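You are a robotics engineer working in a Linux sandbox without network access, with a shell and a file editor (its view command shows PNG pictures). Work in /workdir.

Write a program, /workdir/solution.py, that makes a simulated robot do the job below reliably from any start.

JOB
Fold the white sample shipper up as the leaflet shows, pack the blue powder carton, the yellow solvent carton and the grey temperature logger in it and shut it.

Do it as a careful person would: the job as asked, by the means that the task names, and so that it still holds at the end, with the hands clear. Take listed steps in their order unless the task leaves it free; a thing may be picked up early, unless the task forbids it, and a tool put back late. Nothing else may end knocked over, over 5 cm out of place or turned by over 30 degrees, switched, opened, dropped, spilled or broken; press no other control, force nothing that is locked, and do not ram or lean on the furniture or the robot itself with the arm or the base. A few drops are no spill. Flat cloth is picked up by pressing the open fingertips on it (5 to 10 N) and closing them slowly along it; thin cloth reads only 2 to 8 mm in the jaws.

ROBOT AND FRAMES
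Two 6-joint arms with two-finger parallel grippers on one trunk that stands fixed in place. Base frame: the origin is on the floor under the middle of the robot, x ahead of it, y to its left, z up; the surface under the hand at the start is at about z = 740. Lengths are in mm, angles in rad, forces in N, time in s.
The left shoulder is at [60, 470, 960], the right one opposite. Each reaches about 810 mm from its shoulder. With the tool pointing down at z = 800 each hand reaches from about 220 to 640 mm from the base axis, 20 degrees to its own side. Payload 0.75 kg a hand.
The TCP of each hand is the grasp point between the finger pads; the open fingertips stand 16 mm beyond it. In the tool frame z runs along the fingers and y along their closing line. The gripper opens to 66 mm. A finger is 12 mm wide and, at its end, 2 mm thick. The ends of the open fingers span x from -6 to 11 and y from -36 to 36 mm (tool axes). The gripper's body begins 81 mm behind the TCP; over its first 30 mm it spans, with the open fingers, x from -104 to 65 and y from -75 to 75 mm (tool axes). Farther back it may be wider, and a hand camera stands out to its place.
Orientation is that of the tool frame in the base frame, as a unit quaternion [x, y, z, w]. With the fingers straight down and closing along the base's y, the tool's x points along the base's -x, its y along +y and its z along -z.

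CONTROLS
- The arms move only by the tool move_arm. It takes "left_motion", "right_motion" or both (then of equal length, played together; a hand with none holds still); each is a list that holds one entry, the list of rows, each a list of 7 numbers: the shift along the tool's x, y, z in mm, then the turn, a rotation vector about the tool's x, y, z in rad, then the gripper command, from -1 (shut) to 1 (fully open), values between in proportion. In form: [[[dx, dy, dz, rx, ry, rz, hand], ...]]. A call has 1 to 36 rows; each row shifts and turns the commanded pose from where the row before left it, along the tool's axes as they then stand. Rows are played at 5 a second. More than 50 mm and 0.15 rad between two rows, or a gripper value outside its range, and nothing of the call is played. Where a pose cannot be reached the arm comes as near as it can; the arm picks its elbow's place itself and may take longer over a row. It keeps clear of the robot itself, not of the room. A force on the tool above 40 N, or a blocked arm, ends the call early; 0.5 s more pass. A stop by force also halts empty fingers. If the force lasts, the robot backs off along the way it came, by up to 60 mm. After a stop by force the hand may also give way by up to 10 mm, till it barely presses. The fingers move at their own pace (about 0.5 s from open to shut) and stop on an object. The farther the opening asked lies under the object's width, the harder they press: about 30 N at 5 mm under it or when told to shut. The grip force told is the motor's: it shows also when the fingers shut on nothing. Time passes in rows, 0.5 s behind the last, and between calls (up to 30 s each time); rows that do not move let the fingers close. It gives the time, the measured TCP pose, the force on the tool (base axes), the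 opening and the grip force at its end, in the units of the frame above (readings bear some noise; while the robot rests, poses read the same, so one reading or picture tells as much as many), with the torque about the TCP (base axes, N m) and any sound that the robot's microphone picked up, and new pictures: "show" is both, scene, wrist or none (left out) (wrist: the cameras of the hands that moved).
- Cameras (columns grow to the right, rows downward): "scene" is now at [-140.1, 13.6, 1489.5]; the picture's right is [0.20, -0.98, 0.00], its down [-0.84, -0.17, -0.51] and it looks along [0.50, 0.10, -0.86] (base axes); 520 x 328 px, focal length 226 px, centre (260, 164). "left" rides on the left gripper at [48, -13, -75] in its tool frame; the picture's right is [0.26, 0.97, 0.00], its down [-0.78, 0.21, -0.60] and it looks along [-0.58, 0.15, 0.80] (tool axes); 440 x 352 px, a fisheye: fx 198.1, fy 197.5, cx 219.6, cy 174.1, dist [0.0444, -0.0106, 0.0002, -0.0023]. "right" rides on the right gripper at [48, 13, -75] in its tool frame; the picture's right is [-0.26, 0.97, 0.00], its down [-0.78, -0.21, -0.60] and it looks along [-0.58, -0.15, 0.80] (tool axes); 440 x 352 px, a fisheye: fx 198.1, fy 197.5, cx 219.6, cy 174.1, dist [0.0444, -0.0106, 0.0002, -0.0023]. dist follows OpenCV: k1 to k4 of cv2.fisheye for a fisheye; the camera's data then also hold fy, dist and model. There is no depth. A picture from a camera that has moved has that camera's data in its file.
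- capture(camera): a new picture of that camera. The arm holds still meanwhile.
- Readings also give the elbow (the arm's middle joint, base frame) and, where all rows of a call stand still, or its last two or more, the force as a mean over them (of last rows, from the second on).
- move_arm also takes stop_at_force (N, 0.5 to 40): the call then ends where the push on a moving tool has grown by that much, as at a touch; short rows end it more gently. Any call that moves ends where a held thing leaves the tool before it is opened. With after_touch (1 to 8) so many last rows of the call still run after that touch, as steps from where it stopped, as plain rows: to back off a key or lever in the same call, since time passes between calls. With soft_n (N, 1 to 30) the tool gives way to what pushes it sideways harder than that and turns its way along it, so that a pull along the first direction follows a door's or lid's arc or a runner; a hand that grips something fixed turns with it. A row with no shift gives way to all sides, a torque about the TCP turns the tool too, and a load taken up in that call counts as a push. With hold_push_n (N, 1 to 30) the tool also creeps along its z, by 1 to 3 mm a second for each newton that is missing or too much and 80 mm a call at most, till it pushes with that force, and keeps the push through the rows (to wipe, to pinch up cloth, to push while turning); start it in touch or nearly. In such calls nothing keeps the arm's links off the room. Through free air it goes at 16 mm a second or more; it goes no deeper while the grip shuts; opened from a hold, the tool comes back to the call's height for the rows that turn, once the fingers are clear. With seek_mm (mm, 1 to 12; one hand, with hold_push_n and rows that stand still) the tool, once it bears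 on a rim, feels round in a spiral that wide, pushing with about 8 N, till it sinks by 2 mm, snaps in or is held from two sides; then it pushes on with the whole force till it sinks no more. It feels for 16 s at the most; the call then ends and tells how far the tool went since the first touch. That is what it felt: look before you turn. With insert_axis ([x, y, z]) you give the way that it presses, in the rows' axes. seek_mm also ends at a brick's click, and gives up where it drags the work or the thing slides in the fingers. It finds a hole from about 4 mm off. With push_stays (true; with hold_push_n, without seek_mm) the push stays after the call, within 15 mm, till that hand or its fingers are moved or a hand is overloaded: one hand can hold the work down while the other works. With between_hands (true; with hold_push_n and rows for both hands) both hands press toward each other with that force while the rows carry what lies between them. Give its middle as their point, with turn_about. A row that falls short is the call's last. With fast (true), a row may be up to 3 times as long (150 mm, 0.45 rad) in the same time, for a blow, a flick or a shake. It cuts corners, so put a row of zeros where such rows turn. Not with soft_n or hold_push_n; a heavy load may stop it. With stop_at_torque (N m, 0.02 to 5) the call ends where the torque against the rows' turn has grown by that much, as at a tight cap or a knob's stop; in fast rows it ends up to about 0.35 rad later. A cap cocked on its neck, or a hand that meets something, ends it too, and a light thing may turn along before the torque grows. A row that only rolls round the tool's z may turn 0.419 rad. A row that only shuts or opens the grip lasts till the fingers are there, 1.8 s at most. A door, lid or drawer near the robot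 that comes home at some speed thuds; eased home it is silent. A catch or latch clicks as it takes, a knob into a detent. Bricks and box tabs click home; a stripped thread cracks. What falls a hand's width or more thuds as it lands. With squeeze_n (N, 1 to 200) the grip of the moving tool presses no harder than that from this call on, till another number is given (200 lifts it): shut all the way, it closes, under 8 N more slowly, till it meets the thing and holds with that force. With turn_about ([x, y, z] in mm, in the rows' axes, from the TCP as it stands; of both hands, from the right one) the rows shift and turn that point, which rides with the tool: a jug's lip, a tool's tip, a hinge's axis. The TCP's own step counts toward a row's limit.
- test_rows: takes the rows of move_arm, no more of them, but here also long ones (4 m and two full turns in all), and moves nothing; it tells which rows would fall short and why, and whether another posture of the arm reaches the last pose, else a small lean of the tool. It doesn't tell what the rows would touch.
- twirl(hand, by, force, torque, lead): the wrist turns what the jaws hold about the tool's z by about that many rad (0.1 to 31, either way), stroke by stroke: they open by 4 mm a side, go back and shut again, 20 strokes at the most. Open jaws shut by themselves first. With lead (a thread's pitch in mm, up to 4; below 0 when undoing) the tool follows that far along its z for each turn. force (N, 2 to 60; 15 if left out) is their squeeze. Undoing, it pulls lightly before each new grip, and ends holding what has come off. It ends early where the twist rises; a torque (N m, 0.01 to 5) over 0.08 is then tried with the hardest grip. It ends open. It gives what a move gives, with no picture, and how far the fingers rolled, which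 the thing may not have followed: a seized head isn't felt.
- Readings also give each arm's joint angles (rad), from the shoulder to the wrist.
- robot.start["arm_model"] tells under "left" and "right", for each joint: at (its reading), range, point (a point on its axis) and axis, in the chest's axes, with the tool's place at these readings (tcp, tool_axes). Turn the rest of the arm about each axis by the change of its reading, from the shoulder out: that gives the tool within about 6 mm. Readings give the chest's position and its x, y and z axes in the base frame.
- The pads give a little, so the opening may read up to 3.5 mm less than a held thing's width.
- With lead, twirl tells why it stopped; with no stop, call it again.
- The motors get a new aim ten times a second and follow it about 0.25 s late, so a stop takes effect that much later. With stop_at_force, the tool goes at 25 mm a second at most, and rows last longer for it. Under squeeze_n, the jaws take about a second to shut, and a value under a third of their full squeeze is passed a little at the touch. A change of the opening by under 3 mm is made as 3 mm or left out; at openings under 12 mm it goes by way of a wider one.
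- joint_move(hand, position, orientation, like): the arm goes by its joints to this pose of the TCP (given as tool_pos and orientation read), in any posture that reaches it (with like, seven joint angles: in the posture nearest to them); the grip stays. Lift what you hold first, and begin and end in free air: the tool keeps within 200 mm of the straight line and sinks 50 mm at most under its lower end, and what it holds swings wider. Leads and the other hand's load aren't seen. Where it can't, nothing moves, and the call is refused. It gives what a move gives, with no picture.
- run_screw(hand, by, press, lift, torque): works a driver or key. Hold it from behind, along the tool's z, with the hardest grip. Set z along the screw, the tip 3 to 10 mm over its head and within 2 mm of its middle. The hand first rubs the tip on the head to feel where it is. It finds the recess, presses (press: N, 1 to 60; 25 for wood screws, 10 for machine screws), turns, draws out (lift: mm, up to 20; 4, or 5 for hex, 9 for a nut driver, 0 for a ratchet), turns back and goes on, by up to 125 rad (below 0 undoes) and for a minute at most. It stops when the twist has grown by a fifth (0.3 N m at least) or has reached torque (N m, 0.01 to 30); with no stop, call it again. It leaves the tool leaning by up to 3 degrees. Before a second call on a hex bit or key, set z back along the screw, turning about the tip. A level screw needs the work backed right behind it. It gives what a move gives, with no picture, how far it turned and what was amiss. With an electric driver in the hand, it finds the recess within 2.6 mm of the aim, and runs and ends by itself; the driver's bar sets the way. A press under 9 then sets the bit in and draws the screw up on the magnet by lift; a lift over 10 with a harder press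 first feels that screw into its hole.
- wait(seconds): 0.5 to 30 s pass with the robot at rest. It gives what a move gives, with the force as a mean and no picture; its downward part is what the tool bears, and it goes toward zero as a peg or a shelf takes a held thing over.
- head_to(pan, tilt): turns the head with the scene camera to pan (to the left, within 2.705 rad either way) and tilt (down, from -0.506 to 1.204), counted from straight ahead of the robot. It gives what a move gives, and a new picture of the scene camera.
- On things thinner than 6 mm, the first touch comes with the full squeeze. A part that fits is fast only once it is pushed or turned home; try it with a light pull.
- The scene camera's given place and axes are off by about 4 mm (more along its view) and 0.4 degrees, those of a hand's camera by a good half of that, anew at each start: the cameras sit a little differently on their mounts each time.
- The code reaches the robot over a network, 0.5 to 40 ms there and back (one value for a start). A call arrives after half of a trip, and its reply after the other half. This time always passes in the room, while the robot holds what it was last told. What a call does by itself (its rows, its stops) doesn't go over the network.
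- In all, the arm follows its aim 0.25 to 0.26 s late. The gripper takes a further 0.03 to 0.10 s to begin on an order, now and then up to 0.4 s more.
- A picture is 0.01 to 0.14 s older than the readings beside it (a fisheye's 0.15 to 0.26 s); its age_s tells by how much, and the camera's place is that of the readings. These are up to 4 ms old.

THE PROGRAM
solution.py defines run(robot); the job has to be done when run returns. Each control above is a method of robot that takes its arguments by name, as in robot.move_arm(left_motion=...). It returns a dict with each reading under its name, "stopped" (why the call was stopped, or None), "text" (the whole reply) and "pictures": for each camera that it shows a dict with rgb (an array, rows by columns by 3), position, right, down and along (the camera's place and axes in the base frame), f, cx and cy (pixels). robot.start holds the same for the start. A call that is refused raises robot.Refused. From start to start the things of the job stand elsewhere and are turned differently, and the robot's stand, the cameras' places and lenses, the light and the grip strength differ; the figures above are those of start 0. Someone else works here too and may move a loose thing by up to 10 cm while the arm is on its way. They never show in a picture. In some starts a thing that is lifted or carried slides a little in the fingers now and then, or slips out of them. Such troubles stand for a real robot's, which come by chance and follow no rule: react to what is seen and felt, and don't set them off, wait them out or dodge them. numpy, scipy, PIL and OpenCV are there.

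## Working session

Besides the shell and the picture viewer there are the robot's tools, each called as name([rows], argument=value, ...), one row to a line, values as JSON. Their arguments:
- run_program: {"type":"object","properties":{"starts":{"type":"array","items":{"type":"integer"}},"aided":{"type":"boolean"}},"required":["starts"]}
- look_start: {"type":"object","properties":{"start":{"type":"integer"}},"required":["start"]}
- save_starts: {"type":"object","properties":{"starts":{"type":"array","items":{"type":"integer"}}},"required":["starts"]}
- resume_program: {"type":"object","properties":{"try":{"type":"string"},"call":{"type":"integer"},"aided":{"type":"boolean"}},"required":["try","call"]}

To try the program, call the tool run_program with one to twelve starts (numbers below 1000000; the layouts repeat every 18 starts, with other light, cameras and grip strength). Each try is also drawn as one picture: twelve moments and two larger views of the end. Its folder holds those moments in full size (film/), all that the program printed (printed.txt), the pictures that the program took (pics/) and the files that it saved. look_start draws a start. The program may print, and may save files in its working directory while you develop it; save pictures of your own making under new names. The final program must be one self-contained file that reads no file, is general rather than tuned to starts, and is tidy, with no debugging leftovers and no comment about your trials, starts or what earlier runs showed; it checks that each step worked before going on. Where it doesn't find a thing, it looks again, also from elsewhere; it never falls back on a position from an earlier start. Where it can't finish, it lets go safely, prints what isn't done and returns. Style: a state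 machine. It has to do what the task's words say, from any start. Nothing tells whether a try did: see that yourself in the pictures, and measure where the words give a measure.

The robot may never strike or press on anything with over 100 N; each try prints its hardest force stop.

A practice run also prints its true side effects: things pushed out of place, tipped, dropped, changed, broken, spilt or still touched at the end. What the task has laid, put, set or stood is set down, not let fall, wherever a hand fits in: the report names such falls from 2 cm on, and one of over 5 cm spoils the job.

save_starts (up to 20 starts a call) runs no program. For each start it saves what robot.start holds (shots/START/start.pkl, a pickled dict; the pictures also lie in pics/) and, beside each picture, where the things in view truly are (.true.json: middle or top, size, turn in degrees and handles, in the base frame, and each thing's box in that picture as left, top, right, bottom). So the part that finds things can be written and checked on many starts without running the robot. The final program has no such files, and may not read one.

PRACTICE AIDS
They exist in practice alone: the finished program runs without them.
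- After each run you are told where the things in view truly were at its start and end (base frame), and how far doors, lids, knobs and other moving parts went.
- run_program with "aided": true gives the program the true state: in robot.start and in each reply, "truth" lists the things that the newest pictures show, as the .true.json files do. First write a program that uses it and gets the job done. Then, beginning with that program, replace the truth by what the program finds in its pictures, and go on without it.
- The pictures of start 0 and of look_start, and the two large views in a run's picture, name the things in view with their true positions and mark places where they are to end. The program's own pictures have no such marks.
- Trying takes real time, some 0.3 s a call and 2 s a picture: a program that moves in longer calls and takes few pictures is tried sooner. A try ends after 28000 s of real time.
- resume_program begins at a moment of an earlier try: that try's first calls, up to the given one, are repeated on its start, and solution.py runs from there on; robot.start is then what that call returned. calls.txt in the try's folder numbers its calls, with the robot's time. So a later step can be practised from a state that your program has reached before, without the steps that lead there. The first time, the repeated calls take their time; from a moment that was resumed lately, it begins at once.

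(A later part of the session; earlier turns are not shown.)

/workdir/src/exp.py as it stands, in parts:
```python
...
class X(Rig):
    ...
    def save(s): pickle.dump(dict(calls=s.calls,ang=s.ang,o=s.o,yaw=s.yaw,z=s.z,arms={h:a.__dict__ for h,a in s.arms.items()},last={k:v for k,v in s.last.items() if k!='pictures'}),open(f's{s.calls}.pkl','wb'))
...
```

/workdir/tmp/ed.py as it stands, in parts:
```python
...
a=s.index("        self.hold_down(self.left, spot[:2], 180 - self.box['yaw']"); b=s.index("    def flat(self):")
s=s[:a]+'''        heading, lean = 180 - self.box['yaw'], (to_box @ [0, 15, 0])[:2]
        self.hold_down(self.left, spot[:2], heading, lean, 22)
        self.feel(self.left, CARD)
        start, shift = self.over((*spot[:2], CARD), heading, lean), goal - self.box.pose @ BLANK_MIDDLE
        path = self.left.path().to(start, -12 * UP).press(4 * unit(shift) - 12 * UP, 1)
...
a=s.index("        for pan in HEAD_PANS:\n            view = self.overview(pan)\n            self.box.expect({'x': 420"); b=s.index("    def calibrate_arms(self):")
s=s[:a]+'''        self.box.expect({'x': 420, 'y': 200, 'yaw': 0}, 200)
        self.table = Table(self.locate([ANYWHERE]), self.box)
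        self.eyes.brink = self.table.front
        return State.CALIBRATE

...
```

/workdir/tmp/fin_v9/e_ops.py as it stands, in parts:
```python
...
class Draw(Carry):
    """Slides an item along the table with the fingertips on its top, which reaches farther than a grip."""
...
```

run_program(starts=[1012,1013,1014,1015,1016,1017,1018,1019,1020,1021,1022,1023])

```text
start 1012: the program ran to its end; ended at 856 s after 259 calls; force stops 0; side effects: none; picture: runs/087_start1012/film.png
truly, at the start (base frame, mm): white sample shipper middle [317.0, 333.0, 741.0], turned -79.0 degrees; blue powder carton middle [449.0, 137.0, 755.0], turned -51.0 degrees; white sample shipper inside top [319.0, 333.0, 743.0], turned -79.0 degrees; yellow solvent carton middle [315.0, 126.0, 755.0], turned -42.0 degrees; grey temperature logger middle [314.0, -95.0, 749.0], turned 121.0 degrees; white sample shipper back wall middle [396.0, 348.0, 741.0], turned to -0.0 degrees (shut 90.0, open 0.0); white sample shipper left side middle [296.0, 439.0, 741.0], turned to 0.0 degrees (shut 90.0, open 0.0); white sample shipper front wall middle [237.0, 318.0, 741.0], turned to -0.0 degrees (shut 90.0, open 0.0); white sample shipper right front ear middle [256.0, 211.0, 741.0], turned to -0.0 degrees (shut 90.0, open 0.0); white sample shipper left back ear middle [375.0, 454.0, 741.0], turned to 0.0 degrees (shut 90.0, open 0.0); white sample shipper wall top middle [213.0, 313.0, 741.0], turned to -0.0 degrees (shut 90.0, open 0.0); white sample shipper right side middle [337.0, 227.0, 741.0], turned to 0.0 degrees (shut 90.0, open 0.0); white sample shipper left front ear middle [215.0, 423.0, 741.0], turned to -0.0 degrees (shut 90.0, open 0.0); white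 sample shipper right back ear middle [416.0, 242.0, 741.0], turned to 0.0 degrees (shut 90.0, open 0.0); white sample shipper lid middle [470.0, 362.0, 741.0], turned to -0.0 degrees (shut 90.0, open 0.0); white sample shipper inner wall middle [189.0, 308.0, 741.0], turned to 0.0 degrees (shut 90.0, open 0.0)
truly, at the end (base frame, mm): white sample shipper inside top [376.0, -28.0, 743.0], turned 0.0 degrees; white sample shipper wall top middle [377.0, -86.0, 785.0], turned to 89.9 degrees (shut 90.0, open 0.0); white sample shipper front wall middle [377.0, -89.0, 763.0], turned to 89.3 degrees (shut 90.0, open 0.0); white sample shipper inner wall middle [377.0, -82.0, 763.0], turned to 89.2 degrees (shut 90.0, open 0.0); white sample shipper lid flap middle [377.0, -78.0, 764.0], turned to 85.2 degrees (shut 90.0, open 0.0)
truly, parts that move: white sample shipper back wall turns from 90 (shut) to 0 (open) degrees: -0 at the start, -2.5 to 90.6 on the way, 87.2 at the end; white sample shipper left side turns from 90 (shut) to 0 (open) degrees: 0 at the start, 0 to 146.9 on the way, 89.6 at the end; white sample shipper front wall turns from 90 (shut) to 0 (open) degrees: -0 at the start, -3 to 90.3 on the way, 89.3 at the end; white sample shipper right front ear turns from 90 (shut) to 0 (open) degrees: -0 at the start, -25.7 to 150.7 on the way, 89.6 at the end; white sample shipper left back ear turns from 90 (shut) to 0 (open) degrees: 0 at the start, -29 to 150.5 on the way, 89.3 at the end; white sample shipper wall top turns from 90 (shut) to 0 (open) degrees: -0 at the start, -0.7 to 97.6 on the way, 89.9 at the end; white sample shipper right side turns from 90 (shut) to 0 (open) degrees: 0 at the start, 0 to 145.3 on the way, 89.4 at the end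; white sample shipper left front ear turns from 90 (shut) to 0 (open) degrees: -0 at the start, -29.1 to 151.5 on the way, 89.6 at the end
The shipper is folded, packed and shut.

start 1013: the program ran to its end; ended at 794 s after 240 calls; force stops 0; side effects: none; picture: runs/087_start1013/film.png
truly, at the start (base frame, mm): white sample shipper middle [397.0, 237.0, 741.0], turned -69.0 degrees; blue powder carton middle [387.0, -49.0, 755.0], turned -67.0 degrees; white sample shipper inside top [399.0, 238.0, 743.0], turned -69.0 degrees; yellow solvent carton middle [382.0, -176.0, 755.0], turned 126.0 degrees; grey temperature logger middle [494.0, 58.0, 749.0], turned -70.0 degrees; white sample shipper left side middle [358.0, 338.0, 741.0], turned to 0.0 degrees (shut 90.0, open 0.0); white sample shipper back wall middle [473.0, 266.0, 741.0], turned to -0.0 degrees (shut 90.0, open 0.0); white sample shipper left back ear middle [433.0, 366.0, 741.0], turned to 0.0 degrees (shut 90.0, open 0.0); white sample shipper front wall middle [322.0, 208.0, 741.0], turned to -0.0 degrees (shut 90.0, open 0.0); white sample shipper left front ear middle [281.0, 308.0, 741.0], turned to -0.0 degrees (shut 90.0, open 0.0); white sample shipper wall top middle [299.0, 199.0, 741.0], turned to -0.0 degrees (shut 90.0, open 0.0); white sample shipper inner wall middle [276.0, 190.0, 741.0], turned to 0.0 degrees (shut 90.0, open 0.0); white sample shipper lid middle [543.0, 293.0, 741.0], turned to -0.0 degrees (shut 90.0, open 0.0); white sample shipper right side middle [436.0, 136.0, 741.0], turned to 0.0 degrees (shut 90.0, open 0.0); white sample shipper left lid wing middle [511.0, 385.0, 741.0], turned to 0.0 degrees (shut 90.0, open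 0.0); white sample shipper right back ear middle [511.0, 165.0, 741.0], turned to 0.0 degrees (shut 90.0, open 0.0)
truly, at the end (base frame, mm): white sample shipper inside top [375.0, -38.0, 743.0], turned 1.0 degrees; white sample shipper wall top middle [375.0, -96.0, 784.0], turned to 90.8 degrees (shut 90.0, open 0.0); white sample shipper front wall middle [375.0, -99.0, 763.0], turned to 89.3 degrees (shut 90.0, open 0.0); white sample shipper inner wall middle [375.0, -92.0, 763.0], turned to 88.3 degrees (shut 90.0, open 0.0); white sample shipper lid flap middle [375.0, -87.0, 764.0], turned to 84.8 degrees (shut 90.0, open 0.0)
truly, parts that move: white sample shipper left side turns from 90 (shut) to 0 (open) degrees: 0 at the start, 0 to 148.6 on the way, 89.5 at the end; white sample shipper back wall turns from 90 (shut) to 0 (open) degrees: -0 at the start, -2.5 to 90.6 on the way, 87.2 at the end; white sample shipper left back ear turns from 90 (shut) to 0 (open) degrees: 0 at the start, -36.6 to 150 on the way, 89.3 at the end; white sample shipper front wall turns from 90 (shut) to 0 (open) degrees: -0 at the start, -1.9 to 90.6 on the way, 89.3 at the end; white sample shipper left front ear turns from 90 (shut) to 0 (open) degrees: -0 at the start, -36.7 to 151.4 on the way, 89.6 at the end; white sample shipper wall top turns from 90 (shut) to 0 (open) degrees: -0 at the start, -0.6 to 98.1 on the way, 90.8 at the end; white sample shipper inner wall turns from 90 (shut) to 0 (open) degrees: 0 at the start, 0 to 109.2 on the way, 88.3 at the end; white sample shipper lid turns from 90 (shut) to 0 (open) degrees: -0 at the start, -0.4 to 94.7 on the way, 94.7 at the end
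Setback while moving the items out of the way: the logger is not where it was.
The shipper is folded, packed and shut.

start 1014: the program ran to its end; ended at 770 s after 227 calls; force stops 0; side effects: none; picture: runs/087_start1014/film.png
truly, at the start (base frame, mm): white sample shipper middle [484.0, 194.0, 741.0], turned -25.0 degrees; blue powder carton middle [381.0, -28.0, 755.0], turned -158.0 degrees; white sample shipper inside top [485.0, 196.0, 743.0], turned -25.0 degrees; yellow solvent carton middle [301.0, -129.0, 755.0], turned 76.0 degrees; grey temperature logger middle [505.0, -204.0, 749.0], turned -115.0 degrees; white sample shipper left side middle [386.0, 240.0, 741.0], turned to 0.0 degrees (shut 90.0, open 0.0); white sample shipper left back ear middle [420.0, 312.0, 741.0], turned to 0.0 degrees (shut 90.0, open 0.0); white sample shipper left front ear middle [351.0, 164.0, 741.0], turned to -0.0 degrees (shut 90.0, open 0.0); white sample shipper back wall middle [518.0, 268.0, 741.0], turned to -0.0 degrees (shut 90.0, open 0.0); white sample shipper front wall middle [450.0, 121.0, 741.0], turned to -0.0 degrees (shut 90.0, open 0.0); white sample shipper left lid wing middle [462.0, 380.0, 741.0], turned to 0.0 degrees (shut 90.0, open 0.0); white sample shipper wall top middle [440.0, 98.0, 741.0], turned to -0.0 degrees (shut 90.0, open 0.0); white sample shipper inner wall middle [429.0, 76.0, 741.0], turned to 0.0 degrees (shut 90.0, open 0.0); white sample shipper lid middle [550.0, 336.0, 741.0], turned to -0.0 degrees (shut 90.0, open 0.0); white sample shipper right side middle [582.0, 149.0, 741.0], turned to 0.0 degrees (shut 90.0, open 0.0); white sample shipper right back ear middle [616.0, 222.0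, 741.0], turned to 0.0 degrees (shut 90.0, open 0.0)
truly, at the end (base frame, mm): white sample shipper inside top [387.0, -32.0, 743.0], turned 0.0 degrees; white sample shipper wall top middle [387.0, -89.0, 784.0], turned to 90.7 degrees (shut 90.0, open 0.0); white sample shipper front wall middle [387.0, -93.0, 763.0], turned to 89.3 degrees (shut 90.0, open 0.0); white sample shipper inner wall middle [387.0, -85.0, 763.0], turned to 88.4 degrees (shut 90.0, open 0.0); white sample shipper lid flap middle [387.0, -81.0, 765.0], turned to 85.2 degrees (shut 90.0, open 0.0)
truly, parts that move: white sample shipper left side turns from 90 (shut) to 0 (open) degrees: 0 at the start, 0 to 149.1 on the way, 89.4 at the end; white sample shipper left back ear turns from 90 (shut) to 0 (open) degrees: 0 at the start, -38.6 to 150.1 on the way, 89.3 at the end; white sample shipper left front ear turns from 90 (shut) to 0 (open) degrees: -0 at the start, -38.7 to 150.4 on the way, 89.6 at the end; white sample shipper back wall turns from 90 (shut) to 0 (open) degrees: -0 at the start, -1.7 to 90.6 on the way, 87.1 at the end; white sample shipper front wall turns from 90 (shut) to 0 (open) degrees: -0 at the start, -1 to 90.6 on the way, 89.3 at the end; white sample shipper left lid wing turns from 90 (shut) to 0 (open) degrees: 0 at the start, 0 to 150.3 on the way, 88.1 at the end; white sample shipper wall top turns from 90 (shut) to 0 (open) degrees: -0 at the start, -0.5 to 98.3 on the way, 90.7 at the end; white sample shipper inner wall turns from 90 (shut) to 0 (open) degrees: 0 at the start, 0 to 109.6 on the way, 88.4 at the end
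The shipper is folded, packed and shut.

start 1015: the program ran to its end; ended at 860 s after 271 calls; force stops 0; side effects: none; picture: runs/087_start1015/film.png
truly, at the start (base frame, mm): white sample shipper middle [450.0, 166.0, 741.0], turned -3.0 degrees; blue powder carton middle [558.0, -213.0, 755.0], turned -83.0 degrees; white sample shipper inside top [451.0, 168.0, 743.0], turned -3.0 degrees; yellow solvent carton middle [475.0, -93.0, 755.0], turned 139.0 degrees; grey temperature logger middle [392.0, -76.0, 749.0], turned -85.0 degrees; white sample shipper left side middle [343.0, 172.0, 741.0], turned to 0.0 degrees (shut 90.0, open 0.0); white sample shipper left back ear middle [348.0, 252.0, 741.0], turned to 0.0 degrees (shut 90.0, open 0.0); white sample shipper back wall middle [455.0, 247.0, 741.0], turned to -0.0 degrees (shut 90.0, open 0.0); white sample shipper left front ear middle [338.0, 90.0, 741.0], turned to -0.0 degrees (shut 90.0, open 0.0); white sample shipper front wall middle [446.0, 85.0, 741.0], turned to -0.0 degrees (shut 90.0, open 0.0); white sample shipper left lid wing middle [362.0, 331.0, 741.0], turned to 0.0 degrees (shut 90.0, open 0.0); white sample shipper wall top middle [444.0, 61.0, 741.0], turned to -0.0 degrees (shut 90.0, open 0.0); white sample shipper lid middle [460.0, 322.0, 741.0], turned to -0.0 degrees (shut 90.0, open 0.0); white sample shipper inner wall middle [443.0, 36.0, 741.0], turned to 0.0 degrees (shut 90.0, open 0.0); white sample shipper right side middle [558.0, 160.0, 741.0], turned to 0.0 degrees (shut 90.0, open 0.0); white sample shipper right back ear middle [563.0, 240.0, 741.0], turned to 0.0 degrees (shut 90.0, open 0.0)
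truly, at the end (base frame, mm): white sample shipper inside top [382.0, -33.0, 743.0], turned -1.0 degrees; white sample shipper wall top middle [381.0, -91.0, 785.0], turned to 85.3 degrees (shut 90.0, open 0.0); white sample shipper front wall middle [381.0, -94.0, 763.0], turned to 89.3 degrees (shut 90.0, open 0.0); white sample shipper inner wall middle [381.0, -87.0, 764.0], turned to 93.7 degrees (shut 90.0, open 0.0); white sample shipper lid flap middle [382.0, -83.0, 766.0], turned to 85.8 degrees (shut 90.0, open 0.0)
truly, parts that move: white sample shipper left side turns from 90 (shut) to 0 (open) degrees: 0 at the start, 0 to 146.2 on the way, 89.3 at the end; white sample shipper left back ear turns from 90 (shut) to 0 (open) degrees: 0 at the start, -27.9 to 149.8 on the way, 89.3 at the end; white sample shipper back wall turns from 90 (shut) to 0 (open) degrees: -0 at the start, -3 to 90.6 on the way, 87.1 at the end; white sample shipper left front ear turns from 90 (shut) to 0 (open) degrees: -0 at the start, -27.9 to 150.4 on the way, 89.5 at the end; white sample shipper front wall turns from 90 (shut) to 0 (open) degrees: -0 at the start, -2 to 90.7 on the way, 89.3 at the end; white sample shipper left lid wing turns from 90 (shut) to 0 (open) degrees: 0 at the start, 0 to 148.2 on the way, 87.4 at the end; white sample shipper wall top turns from 90 (shut) to 0 (open) degrees: -0 at the start, -0.5 to 98 on the way, 85.3 at the end; white sample shipper lid turns from 90 (shut) to 0 (open) degrees: -0 at the start, -2.6 to 93.7 on the way, 93.7 at the end
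Setback while raising the front wall: the inner wall is not folded against the front wall.
The shipper is folded, packed and shut.

start 1016: the program ran to its end; ended at 819 s after 249 calls; force stops 0; side effects: none; picture: runs/087_start1016/film.png
truly, at the start (base frame, mm): white sample shipper middle [338.0, 344.0, 741.0], turned 42.0 degrees; blue powder carton middle [236.0, 134.0, 755.0], turned 11.0 degrees; white sample shipper inside top [337.0, 345.0, 743.0], turned 42.0 degrees; yellow solvent carton middle [296.0, -88.0, 755.0], turned 3.0 degrees; grey temperature logger middle [388.0, -77.0, 749.0], turned 83.0 degrees; white sample shipper front wall middle [391.0, 283.0, 741.0], turned to -0.0 degrees (shut 90.0, open 0.0); white sample shipper right side middle [419.0, 416.0, 741.0], turned to 0.0 degrees (shut 90.0, open 0.0); white sample shipper wall top middle [408.0, 265.0, 741.0], turned to -0.0 degrees (shut 90.0, open 0.0); white sample shipper right front ear middle [473.0, 354.0, 741.0], turned to -0.0 degrees (shut 90.0, open 0.0); white sample shipper back wall middle [284.0, 404.0, 741.0], turned to -0.0 degrees (shut 90.0, open 0.0); white sample shipper inner wall middle [424.0, 247.0, 741.0], turned to 0.0 degrees (shut 90.0, open 0.0); white sample shipper right back ear middle [365.0, 475.0, 741.0], turned to 0.0 degrees (shut 90.0, open 0.0); white sample shipper left side middle [257.0, 272.0, 741.0], turned to 0.0 degrees (shut 90.0, open 0.0); white sample shipper left front ear middle [312.0, 210.0, 741.0], turned to -0.0 degrees (shut 90.0, open 0.0); white sample shipper left back ear middle [204.0, 332.0, 741.0], turned to 0.0 degrees (shut 90.0, open 0.0); white sample shipper lid middle [234.0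, 461.0, 741.0], turned to -0.0 degrees (shut 90.0, open 0.0)
truly, at the end (base frame, mm): white sample shipper middle [387.0, -37.0, 741.0], turned -1.0 degrees; white sample shipper inside top [387.0, -36.0, 743.0], turned -1.0 degrees; white sample shipper wall top middle [386.0, -93.0, 785.0], turned to 86.9 degrees (shut 90.0, open 0.0); white sample shipper front wall middle [386.0, -97.0, 763.0], turned to 89.3 degrees (shut 90.0, open 0.0); white sample shipper inner wall middle [386.0, -90.0, 764.0], turned to 92.1 degrees (shut 90.0, open 0.0); white sample shipper lid flap middle [386.0, -85.0, 768.0], turned to 86.8 degrees (shut 90.0, open 0.0)
truly, parts that move: white sample shipper front wall turns from 90 (shut) to 0 (open) degrees: -0 at the start, -2.9 to 90.6 on the way, 89.3 at the end; white sample shipper right side turns from 90 (shut) to 0 (open) degrees: 0 at the start, 0 to 145.8 on the way, 89.1 at the end; white sample shipper wall top turns from 90 (shut) to 0 (open) degrees: -0 at the start, -0.5 to 98.3 on the way, 86.9 at the end; white sample shipper right front ear turns from 90 (shut) to 0 (open) degrees: -0 at the start, -27.3 to 149.8 on the way, 89.6 at the end; white sample shipper back wall turns from 90 (shut) to 0 (open) degrees: -0 at the start, -1.8 to 90.6 on the way, 87 at the end; white sample shipper inner wall turns from 90 (shut) to 0 (open) degrees: 0 at the start, 0 to 109.7 on the way, 92.1 at the end; white sample shipper right back ear turns from 90 (shut) to 0 (open) degrees: 0 at the start, -27.3 to 150.9 on the way, 89.3 at the end; white sample shipper left side turns from 90 (shut) to 0 (open) degrees: 0 at the start, 0 to 147.5 on the way, 89.1 at the end
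The shipper is folded, packed and shut.

start 1017: the program ran to its end; ended at 774 s after 232 calls; force stops 0; side effects: none; picture: runs/087_start1017/film.png
truly, at the start (base frame, mm): white sample shipper middle [388.0, 269.0, 741.0], turned -94.0 degrees; blue powder carton middle [344.0, -194.0, 755.0], turned -18.0 degrees; white sample shipper inside top [390.0, 269.0, 743.0], turned -94.0 degrees; yellow solvent carton middle [578.0, -38.0, 755.0], turned -167.0 degrees; grey temperature logger middle [392.0, -19.0, 749.0], turned 161.0 degrees; white sample shipper left side middle [397.0, 377.0, 741.0], turned to 0.0 degrees (shut 90.0, open 0.0); white sample shipper left back ear middle [476.0, 371.0, 741.0], turned to 0.0 degrees (shut 90.0, open 0.0); white sample shipper left front ear middle [314.0, 383.0, 741.0], turned to -0.0 degrees (shut 90.0, open 0.0); white sample shipper back wall middle [469.0, 263.0, 741.0], turned to -0.0 degrees (shut 90.0, open 0.0); white sample shipper left lid wing middle [554.0, 355.0, 741.0], turned to 0.0 degrees (shut 90.0, open 0.0); white sample shipper front wall middle [308.0, 275.0, 741.0], turned to -0.0 degrees (shut 90.0, open 0.0); white sample shipper lid middle [544.0, 258.0, 741.0], turned to -0.0 degrees (shut 90.0, open 0.0); white sample shipper wall top middle [283.0, 277.0, 741.0], turned to -0.0 degrees (shut 90.0, open 0.0); white sample shipper inner wall middle [259.0, 279.0, 741.0], turned to 0.0 degrees (shut 90.0, open 0.0); white sample shipper lid flap middle [615.0, 252.0, 741.0], turned to 0.0 degrees (shut 90.0, open 0.0); white sample shipper right side middle [380.0, 162.0, 741.0], turned to 0.0 degrees (shut 90.0, open 0.0)
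truly, at the end (base frame, mm): white sample shipper inside top [391.0, -32.0, 743.0], turned -1.0 degrees; white sample shipper wall top middle [390.0, -90.0, 785.0], turned to 89.4 degrees (shut 90.0, open 0.0); white sample shipper front wall middle [390.0, -93.0, 763.0], turned to 89.3 degrees (shut 90.0, open 0.0); white sample shipper inner wall middle [390.0, -86.0, 763.0], turned to 89.7 degrees (shut 90.0, open 0.0); white sample shipper lid flap middle [390.0, -82.0, 766.0], turned to 85.8 degrees (shut 90.0, open 0.0)
truly, parts that move: white sample shipper left side turns from 90 (shut) to 0 (open) degrees: 0 at the start, 0 to 150.3 on the way, 89.2 at the end; white sample shipper left back ear turns from 90 (shut) to 0 (open) degrees: 0 at the start, -43.3 to 149.9 on the way, 89.3 at the end; white sample shipper left front ear turns from 90 (shut) to 0 (open) degrees: -0 at the start, -43.4 to 150.7 on the way, 89.5 at the end; white sample shipper back wall turns from 90 (shut) to 0 (open) degrees: -0 at the start, -1.8 to 90.6 on the way, 87.1 at the end; white sample shipper left lid wing turns from 90 (shut) to 0 (open) degrees: 0 at the start, 0 to 151.2 on the way, 88.2 at the end; white sample shipper front wall turns from 90 (shut) to 0 (open) degrees: -0 at the start, -1.7 to 90.1 on the way, 89.3 at the end; white sample shipper lid turns from 90 (shut) to 0 (open) degrees: -0 at the start, -0.6 to 93.7 on the way, 93.7 at the end; white sample shipper wall top turns from 90 (shut) to 0 (open) degrees: -0 at the start, -0.6 to 97.8 on the way, 89.4 at the end
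The shipper is folded, packed and shut.

start 1018: the program ran to its end; ended at 828 s after 249 calls; force stops 0; side effects: none; picture: runs/087_start1018/film.png
truly, at the start (base frame, mm): white sample shipper middle [465.0, 260.0, 741.0], turned -13.0 degrees; blue powder carton middle [433.0, -108.0, 755.0], turned -106.0 degrees; white sample shipper inside top [466.0, 262.0, 743.0], turned -13.0 degrees; yellow solvent carton middle [514.0, -34.0, 755.0], turned -171.0 degrees; grey temperature logger middle [383.0, 52.0, 749.0], turned 150.0 degrees; white sample shipper left side middle [360.0, 284.0, 741.0], turned to 0.0 degrees (shut 90.0, open 0.0); white sample shipper left front ear middle [342.0, 204.0, 741.0], turned to -0.0 degrees (shut 90.0, open 0.0); white sample shipper front wall middle [447.0, 182.0, 741.0], turned to -0.0 degrees (shut 90.0, open 0.0); white sample shipper left back ear middle [378.0, 363.0, 741.0], turned to 0.0 degrees (shut 90.0, open 0.0); white sample shipper wall top middle [442.0, 157.0, 741.0], turned to -0.0 degrees (shut 90.0, open 0.0); white sample shipper inner wall middle [436.0, 134.0, 741.0], turned to 0.0 degrees (shut 90.0, open 0.0); white sample shipper back wall middle [483.0, 339.0, 741.0], turned to -0.0 degrees (shut 90.0, open 0.0); white sample shipper left lid wing middle [406.0, 437.0, 741.0], turned to 0.0 degrees (shut 90.0, open 0.0); white sample shipper right side middle [571.0, 236.0, 741.0], turned to 0.0 degrees (shut 90.0, open 0.0); white sample shipper right front ear middle [552.0, 156.0, 741.0], turned to -0.0 degrees (shut 90.0, open 0.0); white sample shipper lid middle [500.0, 413.0, 741.0], turned to -0.0 degrees (shut 90.0, open 0.0)
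truly, at the end (base frame, mm): white sample shipper middle [380.0, -35.0, 741.0], turned -1.0 degrees; white sample shipper inside top [380.0, -34.0, 743.0], turned -1.0 degrees; white sample shipper wall top middle [379.0, -92.0, 785.0], turned to 88.5 degrees (shut 90.0, open 0.0); white sample shipper front wall middle [379.0, -95.0, 763.0], turned to 89.3 degrees (shut 90.0, open 0.0); white sample shipper lid flap middle [379.0, -83.0, 768.0], turned to 86.5 degrees (shut 90.0, open 0.0)
truly, parts that move: white sample shipper left side turns from 90 (shut) to 0 (open) degrees: 0 at the start, 0 to 147.8 on the way, 89.2 at the end; white sample shipper left front ear turns from 90 (shut) to 0 (open) degrees: -0 at the start, -33.5 to 150.6 on the way, 89.5 at the end; white sample shipper front wall turns from 90 (shut) to 0 (open) degrees: -0 at the start, -1.4 to 90.6 on the way, 89.3 at the end; white sample shipper left back ear turns from 90 (shut) to 0 (open) degrees: 0 at the start, -33.5 to 150.9 on the way, 89.3 at the end; white sample shipper wall top turns from 90 (shut) to 0 (open) degrees: -0 at the start, -0.6 to 98.3 on the way, 88.5 at the end; white sample shipper inner wall turns from 90 (shut) to 0 (open) degrees: 0 at the start, 0 to 110.6 on the way, 90.5 at the end; white sample shipper back wall turns from 90 (shut) to 0 (open) degrees: -0 at the start, -1.7 to 90.6 on the way, 87 at the end; white sample shipper left lid wing turns from 90 (shut) to 0 (open) degrees: 0 at the start, 0 to 150.4 on the way, 87.7 at the end
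The shipper is folded, packed and shut.

start 1019: the program ran to its end; ended at 817 s after 246 calls; force stops 0; side effects: none; picture: runs/087_start1019/film.png
truly, at the start (base frame, mm): white sample shipper middle [456.0, 329.0, 741.0], turned -158.0 degrees; blue powder carton middle [469.0, -49.0, 755.0], turned -103.0 degrees; white sample shipper inside top [457.0, 327.0, 743.0], turned -158.0 degrees; yellow solvent carton middle [369.0, 71.0, 755.0], turned 96.0 degrees; grey temperature logger middle [268.0, -38.0, 749.0], turned 99.0 degrees; white sample shipper right side middle [356.0, 288.0, 741.0], turned to 0.0 degrees (shut 90.0, open 0.0); white sample shipper right back ear middle [386.0, 214.0, 741.0], turned to 0.0 degrees (shut 90.0, open 0.0); white sample shipper right front ear middle [325.0, 365.0, 741.0], turned to -0.0 degrees (shut 90.0, open 0.0); white sample shipper right lid wing middle [426.0, 145.0, 741.0], turned to 0.0 degrees (shut 90.0, open 0.0); white sample shipper back wall middle [487.0, 254.0, 741.0], turned to -0.0 degrees (shut 90.0, open 0.0); white sample shipper front wall middle [426.0, 404.0, 741.0], turned to -0.0 degrees (shut 90.0, open 0.0); white sample shipper wall top middle [416.0, 427.0, 741.0], turned to -0.0 degrees (shut 90.0, open 0.0); white sample shipper lid middle [515.0, 184.0, 741.0], turned to -0.0 degrees (shut 90.0, open 0.0); white sample shipper inner wall middle [407.0, 449.0, 741.0], turned to 0.0 degrees (shut 90.0, open 0.0); white sample shipper lid flap middle [542.0, 118.0, 741.0], turned to 0.0 degrees (shut 90.0, open 0.0); white sample shipper left side middle [556.0, 370.0, 741.0], turned to 0.0 degrees (shut 90.0, open 0.0)
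truly, at the end (base frame, mm): white sample shipper inside top [370.0, -34.0, 743.0], turned -1.0 degrees; white sample shipper wall top middle [369.0, -92.0, 785.0], turned to 89.9 degrees (shut 90.0, open 0.0); white sample shipper front wall middle [369.0, -95.0, 763.0], turned to 89.3 degrees (shut 90.0, open 0.0); white sample shipper inner wall middle [369.0, -88.0, 763.0], turned to 89.1 degrees (shut 90.0, open 0.0); white sample shipper lid flap middle [369.0, -83.0, 766.0], turned to 86.0 degrees (shut 90.0, open 0.0)
truly, parts that move: white sample shipper right side turns from 90 (shut) to 0 (open) degrees: 0 at the start, 0 to 148 on the way, 89.3 at the end; white sample shipper right back ear turns from 90 (shut) to 0 (open) degrees: 0 at the start, -34.3 to 150.9 on the way, 89.3 at the end; white sample shipper right front ear turns from 90 (shut) to 0 (open) degrees: -0 at the start, -34.3 to 150.9 on the way, 89.6 at the end; white sample shipper right lid wing turns from 90 (shut) to 0 (open) degrees: 0 at the start, 0 to 151.1 on the way, 87.9 at the end; white sample shipper back wall turns from 90 (shut) to 0 (open) degrees: -0 at the start, -1.8 to 90.6 on the way, 87.1 at the end; white sample shipper front wall turns from 90 (shut) to 0 (open) degrees: -0 at the start, -1.8 to 90.5 on the way, 89.3 at the end; white sample shipper wall top turns from 90 (shut) to 0 (open) degrees: -0 at the start, -0.6 to 98.2 on the way, 89.9 at the end; white sample shipper lid turns from 90 (shut) to 0 (open) degrees: -0 at the start, -0.4 to 93.4 on the way, 93.4 at the end
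Setback while packing the items: the logger is not between the fingers.
The shipper is folded, packed and shut.

start 1020: the program ran to its end; ended at 821 s after 251 calls; force stops 0; side effects: none; picture: runs/087_start1020/film.png
truly, at the start (base frame, mm): white sample shipper middle [515.0, 213.0, 741.0], turned 120.0 degrees; blue powder carton middle [406.0, -81.0, 755.0], turned 157.0 degrees; white sample shipper inside top [513.0, 213.0, 743.0], turned 120.0 degrees; yellow solvent carton middle [518.0, -163.0, 755.0], turned -64.0 degrees; grey temperature logger middle [541.0, -23.0, 749.0], turned -116.0 degrees; white sample shipper right lid wing middle [329.0, 218.0, 741.0], turned to 0.0 degrees (shut 90.0, open 0.0); white sample shipper lid flap middle [318.0, 99.0, 741.0], turned to 0.0 degrees (shut 90.0, open 0.0); white sample shipper lid middle [380.0, 135.0, 741.0], turned to -0.0 degrees (shut 90.0, open 0.0); white sample shipper right back ear middle [392.0, 267.0, 741.0], turned to 0.0 degrees (shut 90.0, open 0.0); white sample shipper back wall middle [445.0, 173.0, 741.0], turned to -0.0 degrees (shut 90.0, open 0.0); white sample shipper left lid wing middle [426.0, 49.0, 741.0], turned to 0.0 degrees (shut 90.0, open 0.0); white sample shipper left back ear middle [500.0, 80.0, 741.0], turned to 0.0 degrees (shut 90.0, open 0.0); white sample shipper right side middle [461.0, 307.0, 741.0], turned to 0.0 degrees (shut 90.0, open 0.0); white sample shipper left side middle [569.0, 120.0, 741.0], turned to 0.0 degrees (shut 90.0, open 0.0); white sample shipper front wall middle [585.0, 254.0, 741.0], turned to -0.0 degrees (shut 90.0, open 0.0); white sample shipper right front ear middle [532.0, 348.0, 741.0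], turned to -0.0 degrees (shut 90.0, open 0.0)
truly, at the end (base frame, mm): white sample shipper inside top [383.0, -38.0, 743.0], turned -1.0 degrees; white sample shipper wall top middle [382.0, -96.0, 785.0], turned to 88.5 degrees (shut 90.0, open 0.0); white sample shipper front wall middle [382.0, -99.0, 763.0], turned to 89.3 degrees (shut 90.0, open 0.0); white sample shipper inner wall middle [382.0, -92.0, 764.0], turned to 90.5 degrees (shut 90.0, open 0.0); white sample shipper lid flap middle [382.0, -87.0, 765.0], turned to 85.5 degrees (shut 90.0, open 0.0)
truly, parts that move: white sample shipper right lid wing turns from 90 (shut) to 0 (open) degrees: 0 at the start, 0 to 151 on the way, 87.8 at the end; white sample shipper lid flap turns from 90 (shut) to 0 (open) degrees: 0 at the start, -17 to 111.7 on the way, 85.5 at the end; white sample shipper lid turns from 90 (shut) to 0 (open) degrees: -0 at the start, -0.4 to 94 on the way, 94 at the end; white sample shipper right back ear turns from 90 (shut) to 0 (open) degrees: 0 at the start, -28.8 to 151 on the way, 89.4 at the end; white sample shipper back wall turns from 90 (shut) to 0 (open) degrees: -0 at the start, -2.7 to 90.6 on the way, 87.1 at the end; white sample shipper left lid wing turns from 90 (shut) to 0 (open) degrees: 0 at the start, 0 to 151 on the way, 87.4 at the end; white sample shipper left back ear turns from 90 (shut) to 0 (open) degrees: 0 at the start, -34.8 to 150.4 on the way, 89.3 at the end; white sample shipper right side turns from 90 (shut) to 0 (open) degrees: 0 at the start, 0 to 146.8 on the way, 89.3 at the end
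The shipper is folded, packed and shut.

start 1021: the program ran to its end; ended at 806 s after 243 calls; force stops 0; side effects: none; picture: runs/087_start1021/film.png
truly, at the start (base frame, mm): white sample shipper middle [561.0, 250.0, 741.0], turned 0.0 degrees; blue powder carton middle [521.0, -51.0, 755.0], turned 76.0 degrees; white sample shipper inside top [561.0, 252.0, 743.0], turned 0.0 degrees; yellow solvent carton middle [375.0, 153.0, 755.0], turned -8.0 degrees; grey temperature logger middle [401.0, -36.0, 749.0], turned -91.0 degrees; white sample shipper left side middle [453.0, 251.0, 741.0], turned to 0.0 degrees (shut 90.0, open 0.0); white sample shipper left front ear middle [452.0, 168.0, 741.0], turned to -0.0 degrees (shut 90.0, open 0.0); white sample shipper left back ear middle [453.0, 331.0, 741.0], turned to 0.0 degrees (shut 90.0, open 0.0); white sample shipper front wall middle [560.0, 170.0, 741.0], turned to -0.0 degrees (shut 90.0, open 0.0); white sample shipper wall top middle [560.0, 145.0, 741.0], turned to -0.0 degrees (shut 90.0, open 0.0); white sample shipper left lid wing middle [464.0, 410.0, 741.0], turned to 0.0 degrees (shut 90.0, open 0.0); white sample shipper inner wall middle [560.0, 120.0, 741.0], turned to 0.0 degrees (shut 90.0, open 0.0); white sample shipper back wall middle [561.0, 331.0, 741.0], turned to -0.0 degrees (shut 90.0, open 0.0); white sample shipper lid middle [562.0, 407.0, 741.0], turned to -0.0 degrees (shut 90.0, open 0.0); white sample shipper right side middle [669.0, 250.0, 741.0], turned to 0.0 degrees (shut 90.0, open 0.0); white sample shipper right front ear middle [668.0, 167.0, 741.0], turned to -0.0 degrees (shut 90.0, open 0.0)
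truly, at the end (base frame, mm): white sample shipper inside top [383.0, -38.0, 743.0], turned -1.0 degrees; white sample shipper wall top middle [383.0, -96.0, 785.0], turned to 89.5 degrees (shut 90.0, open 0.0); white sample shipper front wall middle [383.0, -99.0, 763.0], turned to 89.3 degrees (shut 90.0, open 0.0); white sample shipper inner wall middle [383.0, -92.0, 763.0], turned to 89.6 degrees (shut 90.0, open 0.0); white sample shipper lid flap middle [383.0, -88.0, 767.0], turned to 86.2 degrees (shut 90.0, open 0.0)
truly, parts that move: white sample shipper left side turns from 90 (shut) to 0 (open) degrees: 0 at the start, 0 to 147.2 on the way, 89.2 at the end; white sample shipper left front ear turns from 90 (shut) to 0 (open) degrees: -0 at the start, -30.8 to 151.1 on the way, 89.5 at the end; white sample shipper left back ear turns from 90 (shut) to 0 (open) degrees: 0 at the start, -30.8 to 150.1 on the way, 89.3 at the end; white sample shipper front wall turns from 90 (shut) to 0 (open) degrees: -0 at the start, -1.3 to 90.6 on the way, 89.3 at the end; white sample shipper wall top turns from 90 (shut) to 0 (open) degrees: -0 at the start, -0.6 to 98.3 on the way, 89.5 at the end; white sample shipper left lid wing turns from 90 (shut) to 0 (open) degrees: 0 at the start, 0 to 150.5 on the way, 87.9 at the end; white sample shipper inner wall turns from 90 (shut) to 0 (open) degrees: 0 at the start, 0 to 110.3 on the way, 89.6 at the end; white sample shipper back wall turns from 90 (shut) to 0 (open) degrees: -0 at the start, -2.3 to 90.6 on the way, 87 at the end
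The shipper is folded, packed and shut.

start 1022: the program ran to its end; ended at 844 s after 259 calls; force stops 1, the hardest at 40 N; side effects: none; picture: runs/087_start1022/film.png
truly, at the start (base frame, mm): white sample shipper middle [549.0, 216.0, 741.0], turned 0.0 degrees; blue powder carton middle [548.0, -167.0, 755.0], turned 106.0 degrees; white sample shipper inside top [549.0, 218.0, 743.0], turned 0.0 degrees; yellow solvent carton middle [494.0, -44.0, 755.0], turned -28.0 degrees; grey temperature logger middle [332.0, -15.0, 749.0], turned -72.0 degrees; white sample shipper left side middle [441.0, 215.0, 741.0], turned to 0.0 degrees (shut 90.0, open 0.0); white sample shipper left back ear middle [441.0, 295.0, 741.0], turned to 0.0 degrees (shut 90.0, open 0.0); white sample shipper left front ear middle [442.0, 132.0, 741.0], turned to -0.0 degrees (shut 90.0, open 0.0); white sample shipper left lid wing middle [450.0, 374.0, 741.0], turned to 0.0 degrees (shut 90.0, open 0.0); white sample shipper back wall middle [548.0, 297.0, 741.0], turned to -0.0 degrees (shut 90.0, open 0.0); white sample shipper front wall middle [550.0, 135.0, 741.0], turned to -0.0 degrees (shut 90.0, open 0.0); white sample shipper wall top middle [550.0, 110.0, 741.0], turned to -0.0 degrees (shut 90.0, open 0.0); white sample shipper lid middle [548.0, 372.0, 741.0], turned to -0.0 degrees (shut 90.0, open 0.0); white sample shipper inner wall middle [550.0, 86.0, 741.0], turned to 0.0 degrees (shut 90.0, open 0.0); white sample shipper lid flap middle [547.0, 443.0, 741.0], turned to 0.0 degrees (shut 90.0, open 0.0); white sample shipper right side middle [657.0, 217.0, 741.0], turned to 0.0 degrees (shut 90.0, open 0.0)
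truly, at the end (base frame, mm): white sample shipper inside top [371.0, -38.0, 743.0], turned -1.0 degrees; white sample shipper wall top middle [370.0, -95.0, 784.0], turned to 90.9 degrees (shut 90.0, open 0.0); white sample shipper front wall middle [370.0, -99.0, 763.0], turned to 89.3 degrees (shut 90.0, open 0.0); white sample shipper inner wall middle [370.0, -91.0, 763.0], turned to 88.2 degrees (shut 90.0, open 0.0); white sample shipper lid flap middle [370.0, -87.0, 765.0], turned to 85.5 degrees (shut 90.0, open 0.0)
truly, parts that move: white sample shipper left side turns from 90 (shut) to 0 (open) degrees: 0 at the start, 0 to 146.8 on the way, 89.5 at the end; white sample shipper left back ear turns from 90 (shut) to 0 (open) degrees: 0 at the start, -28.7 to 149.6 on the way, 89.3 at the end; white sample shipper left front ear turns from 90 (shut) to 0 (open) degrees: -0 at the start, -28.7 to 151 on the way, 89.5 at the end; white sample shipper left lid wing turns from 90 (shut) to 0 (open) degrees: 0 at the start, 0 to 151.9 on the way, 88.8 at the end; white sample shipper back wall turns from 90 (shut) to 0 (open) degrees: -0 at the start, -2.3 to 90.6 on the way, 87.1 at the end; white sample shipper front wall turns from 90 (shut) to 0 (open) degrees: -0 at the start, -3 to 90.4 on the way, 89.3 at the end; white sample shipper wall top turns from 90 (shut) to 0 (open) degrees: -0 at the start, -0.6 to 98.1 on the way, 90.9 at the end; white sample shipper lid turns from 90 (shut) to 0 (open) degrees: -0 at the start, -0.7 to 94 on the way, 94 at the end
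Setback while bringing the blank between the hands: a move ended early: stopped in row 10 (left hand): the force on the tool passed its limit at 40 N (the readings are from after the stop); the commanded pose is now the measured one.
Setback while raising the front wall: something has left the fingers.
The shipper is folded, packed and shut.

start 1023: the program ran to its end; ended at 791 s after 232 calls; force stops 0; side effects: none; picture: runs/087_start1023/film.png
truly, at the start (base frame, mm): white sample shipper middle [254.0, 307.0, 741.0], turned 24.0 degrees; blue powder carton middle [462.0, -83.0, 755.0], turned 167.0 degrees; white sample shipper inside top [253.0, 309.0, 743.0], turned 24.0 degrees; yellow solvent carton middle [442.0, 12.0, 755.0], turned -86.0 degrees; grey temperature logger middle [286.0, -24.0, 749.0], turned -121.0 degrees; white sample shipper right side middle [353.0, 352.0, 741.0], turned to 0.0 degrees (shut 90.0, open 0.0); white sample shipper right front ear middle [387.0, 276.0, 741.0], turned to -0.0 degrees (shut 90.0, open 0.0); white sample shipper right back ear middle [319.0, 425.0, 741.0], turned to 0.0 degrees (shut 90.0, open 0.0); shipper leaflet middle [692.0, 375.0, 873.0], turned -84.0 degrees; white sample shipper right lid wing middle [277.0, 492.0, 741.0], turned to 0.0 degrees (shut 90.0, open 0.0); white sample shipper front wall middle [288.0, 233.0, 741.0], turned to -0.0 degrees (shut 90.0, open 0.0); white sample shipper back wall middle [221.0, 381.0, 741.0], turned to -0.0 degrees (shut 90.0, open 0.0); white sample shipper wall top middle [298.0, 211.0, 741.0], turned to -0.0 degrees (shut 90.0, open 0.0); white sample shipper inner wall middle [308.0, 189.0, 741.0], turned to -0.0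 degrees (shut 90.0, open 0.0); white sample shipper left front ear middle [190.0, 187.0, 741.0], turned to -0.0 degrees (shut 90.0, open 0.0); white sample shipper lid middle [189.0, 449.0, 741.0], turned to -0.0 degrees (shut 90.0, open 0.0)
truly, at the end (base frame, mm): white sample shipper inside top [383.0, -36.0, 743.0], turned -2.0 degrees; shipper leaflet middle [692.0, 375.0, 873.0], turned -84.0 degrees; white sample shipper wall top middle [381.0, -94.0, 785.0], turned to 89.5 degrees (shut 90.0, open 0.0); white sample shipper front wall middle [381.0, -97.0, 763.0], turned to 89.3 degrees (shut 90.0, open 0.0); white sample shipper inner wall middle [382.0, -90.0, 763.0], turned to 89.5 degrees (shut 90.0, open 0.0); white sample shipper lid flap middle [382.0, -86.0, 764.0], turned to 85.0 degrees (shut 90.0, open 0.0)
truly, parts that move: white sample shipper right side turns from 90 (shut) to 0 (open) degrees: 0 at the start, 0 to 151.3 on the way, 90.1 at the end; white sample shipper right front ear turns from 90 (shut) to 0 (open) degrees: -0 at the start, -47.4 to 150.7 on the way, 89.6 at the end; white sample shipper right back ear turns from 90 (shut) to 0 (open) degrees: 0 at the start, -47.4 to 152.1 on the way, 89.4 at the end; white sample shipper right lid wing turns from 90 (shut) to 0 (open) degrees: 0 at the start, -0.6 to 151.4 on the way, 87.7 at the end; white sample shipper front wall turns from 90 (shut) to 0 (open) degrees: -0 at the start, -2.4 to 90.7 on the way, 89.3 at the end; white sample shipper back wall turns from 90 (shut) to 0 (open) degrees: -0 at the start, -3.6 to 90.6 on the way, 87.2 at the end; white sample shipper wall top turns from 90 (shut) to 0 (open) degrees: -0 at the start, -0.5 to 98.3 on the way, 89.5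 at the end; white sample shipper inner wall turns from 90 (shut) to 0 (open) degrees: -0 at the start, -0 to 110.4 on the way, 89.5 at the end
The shipper is folded, packed and shut.
```

```bash
cd /workdir; ls runs/087_start1012 runs/087_start1012/film; ls runs/087_start1012/pics | tail -40 | tr '\n' ' '; tail -5 runs/087_start1012/calls.txt | cut -c1-200
```

```text
runs/087_start1012:
calls.txt
film
film.png
pics
printed.txt
solution.py

runs/087_start1012/film:
00_0s.png
01_118s.png
02_223s.png
03_362s.png
04_473s.png
05_565s.png
06_648s.png
07_712s.png
08_755s.png
09_796s.png
10_843s.png
11_856s.png
247_right.json 247_right.png 247_scene.json 247_scene.png 249_scene.json 249_scene.png 250_right.json 250_right.png 250_scene.json 250_scene.png 253_right.json 253_right.png 253_scene.json 253_scene.png 255_scene.json 255_scene.png 256_right.json 256_right.png 256_scene.json 256_scene.png 259_right.json 259_right.png 259_scene.json 259_scene.png 261_left.json 261_left.png 261_right.json 261_right.png 261_scene.json 261_scene.png 274_left.json 274_left.png 274_scene.json 274_scene.png 276_right.json 276_right.png 276_scene.json 276_scene.png 278_scene.json 278_scene.png 255 843.0 s move_arm
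256 847.1 s move_arm
257 851.3 s move_arm
258 855.1 s move_arm
259 856.2 s head_to
```

View /workdir/runs/087_start1022/film.png

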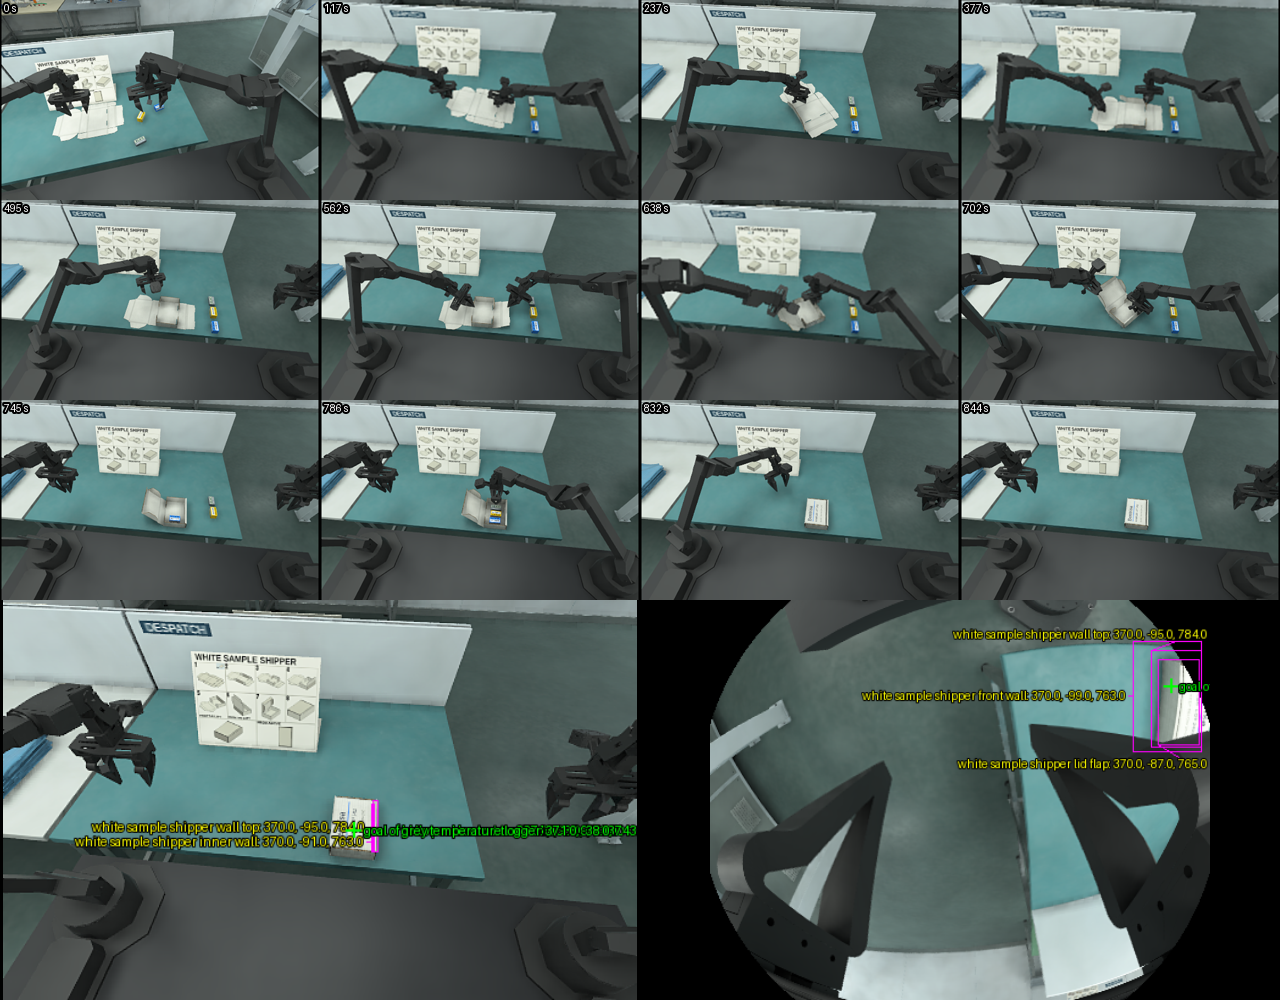

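```bash
cd /workdir && cat > tmp/ends.py <<'E'
import glob,sys,json,numpy as np
from PIL import Image,ImageDraw
tiles=[]
for d in sorted(glob.glob('runs/'+sys.argv[1])):
    L=sorted(glob.glob(d+'/pics/*_left.png'));R=sorted(glob.glob(d+'/pics/*_right.png'))
    n=lambda f:int(f.split('/')[-1].split('_')[0])
    both=max(set(map(n,L))&set(map(n,R)))
    packed=[f for f in R if n(f)<both][-1]
    t=Image.new('RGB',(440,176))
    for i,f in enumerate((packed,R[-1])): t.paste(Image.open(f).crop((40,20,400,308)).resize((220,176)),(220*i,0))
    ImageDraw.Draw(t).text((2,2),d[-4:],fill='yellow');tiles.append(t)
M=Image.new('RGB',(1320,176*((len(tiles)+2)//3)))
for i,t in enumerate(tiles): M.paste(t,(440*(i%3),176*(i//3)))
M.save('tmp/a.png')
E
python3 tmp/ends.py '087*'
```

```text
(no output)
```

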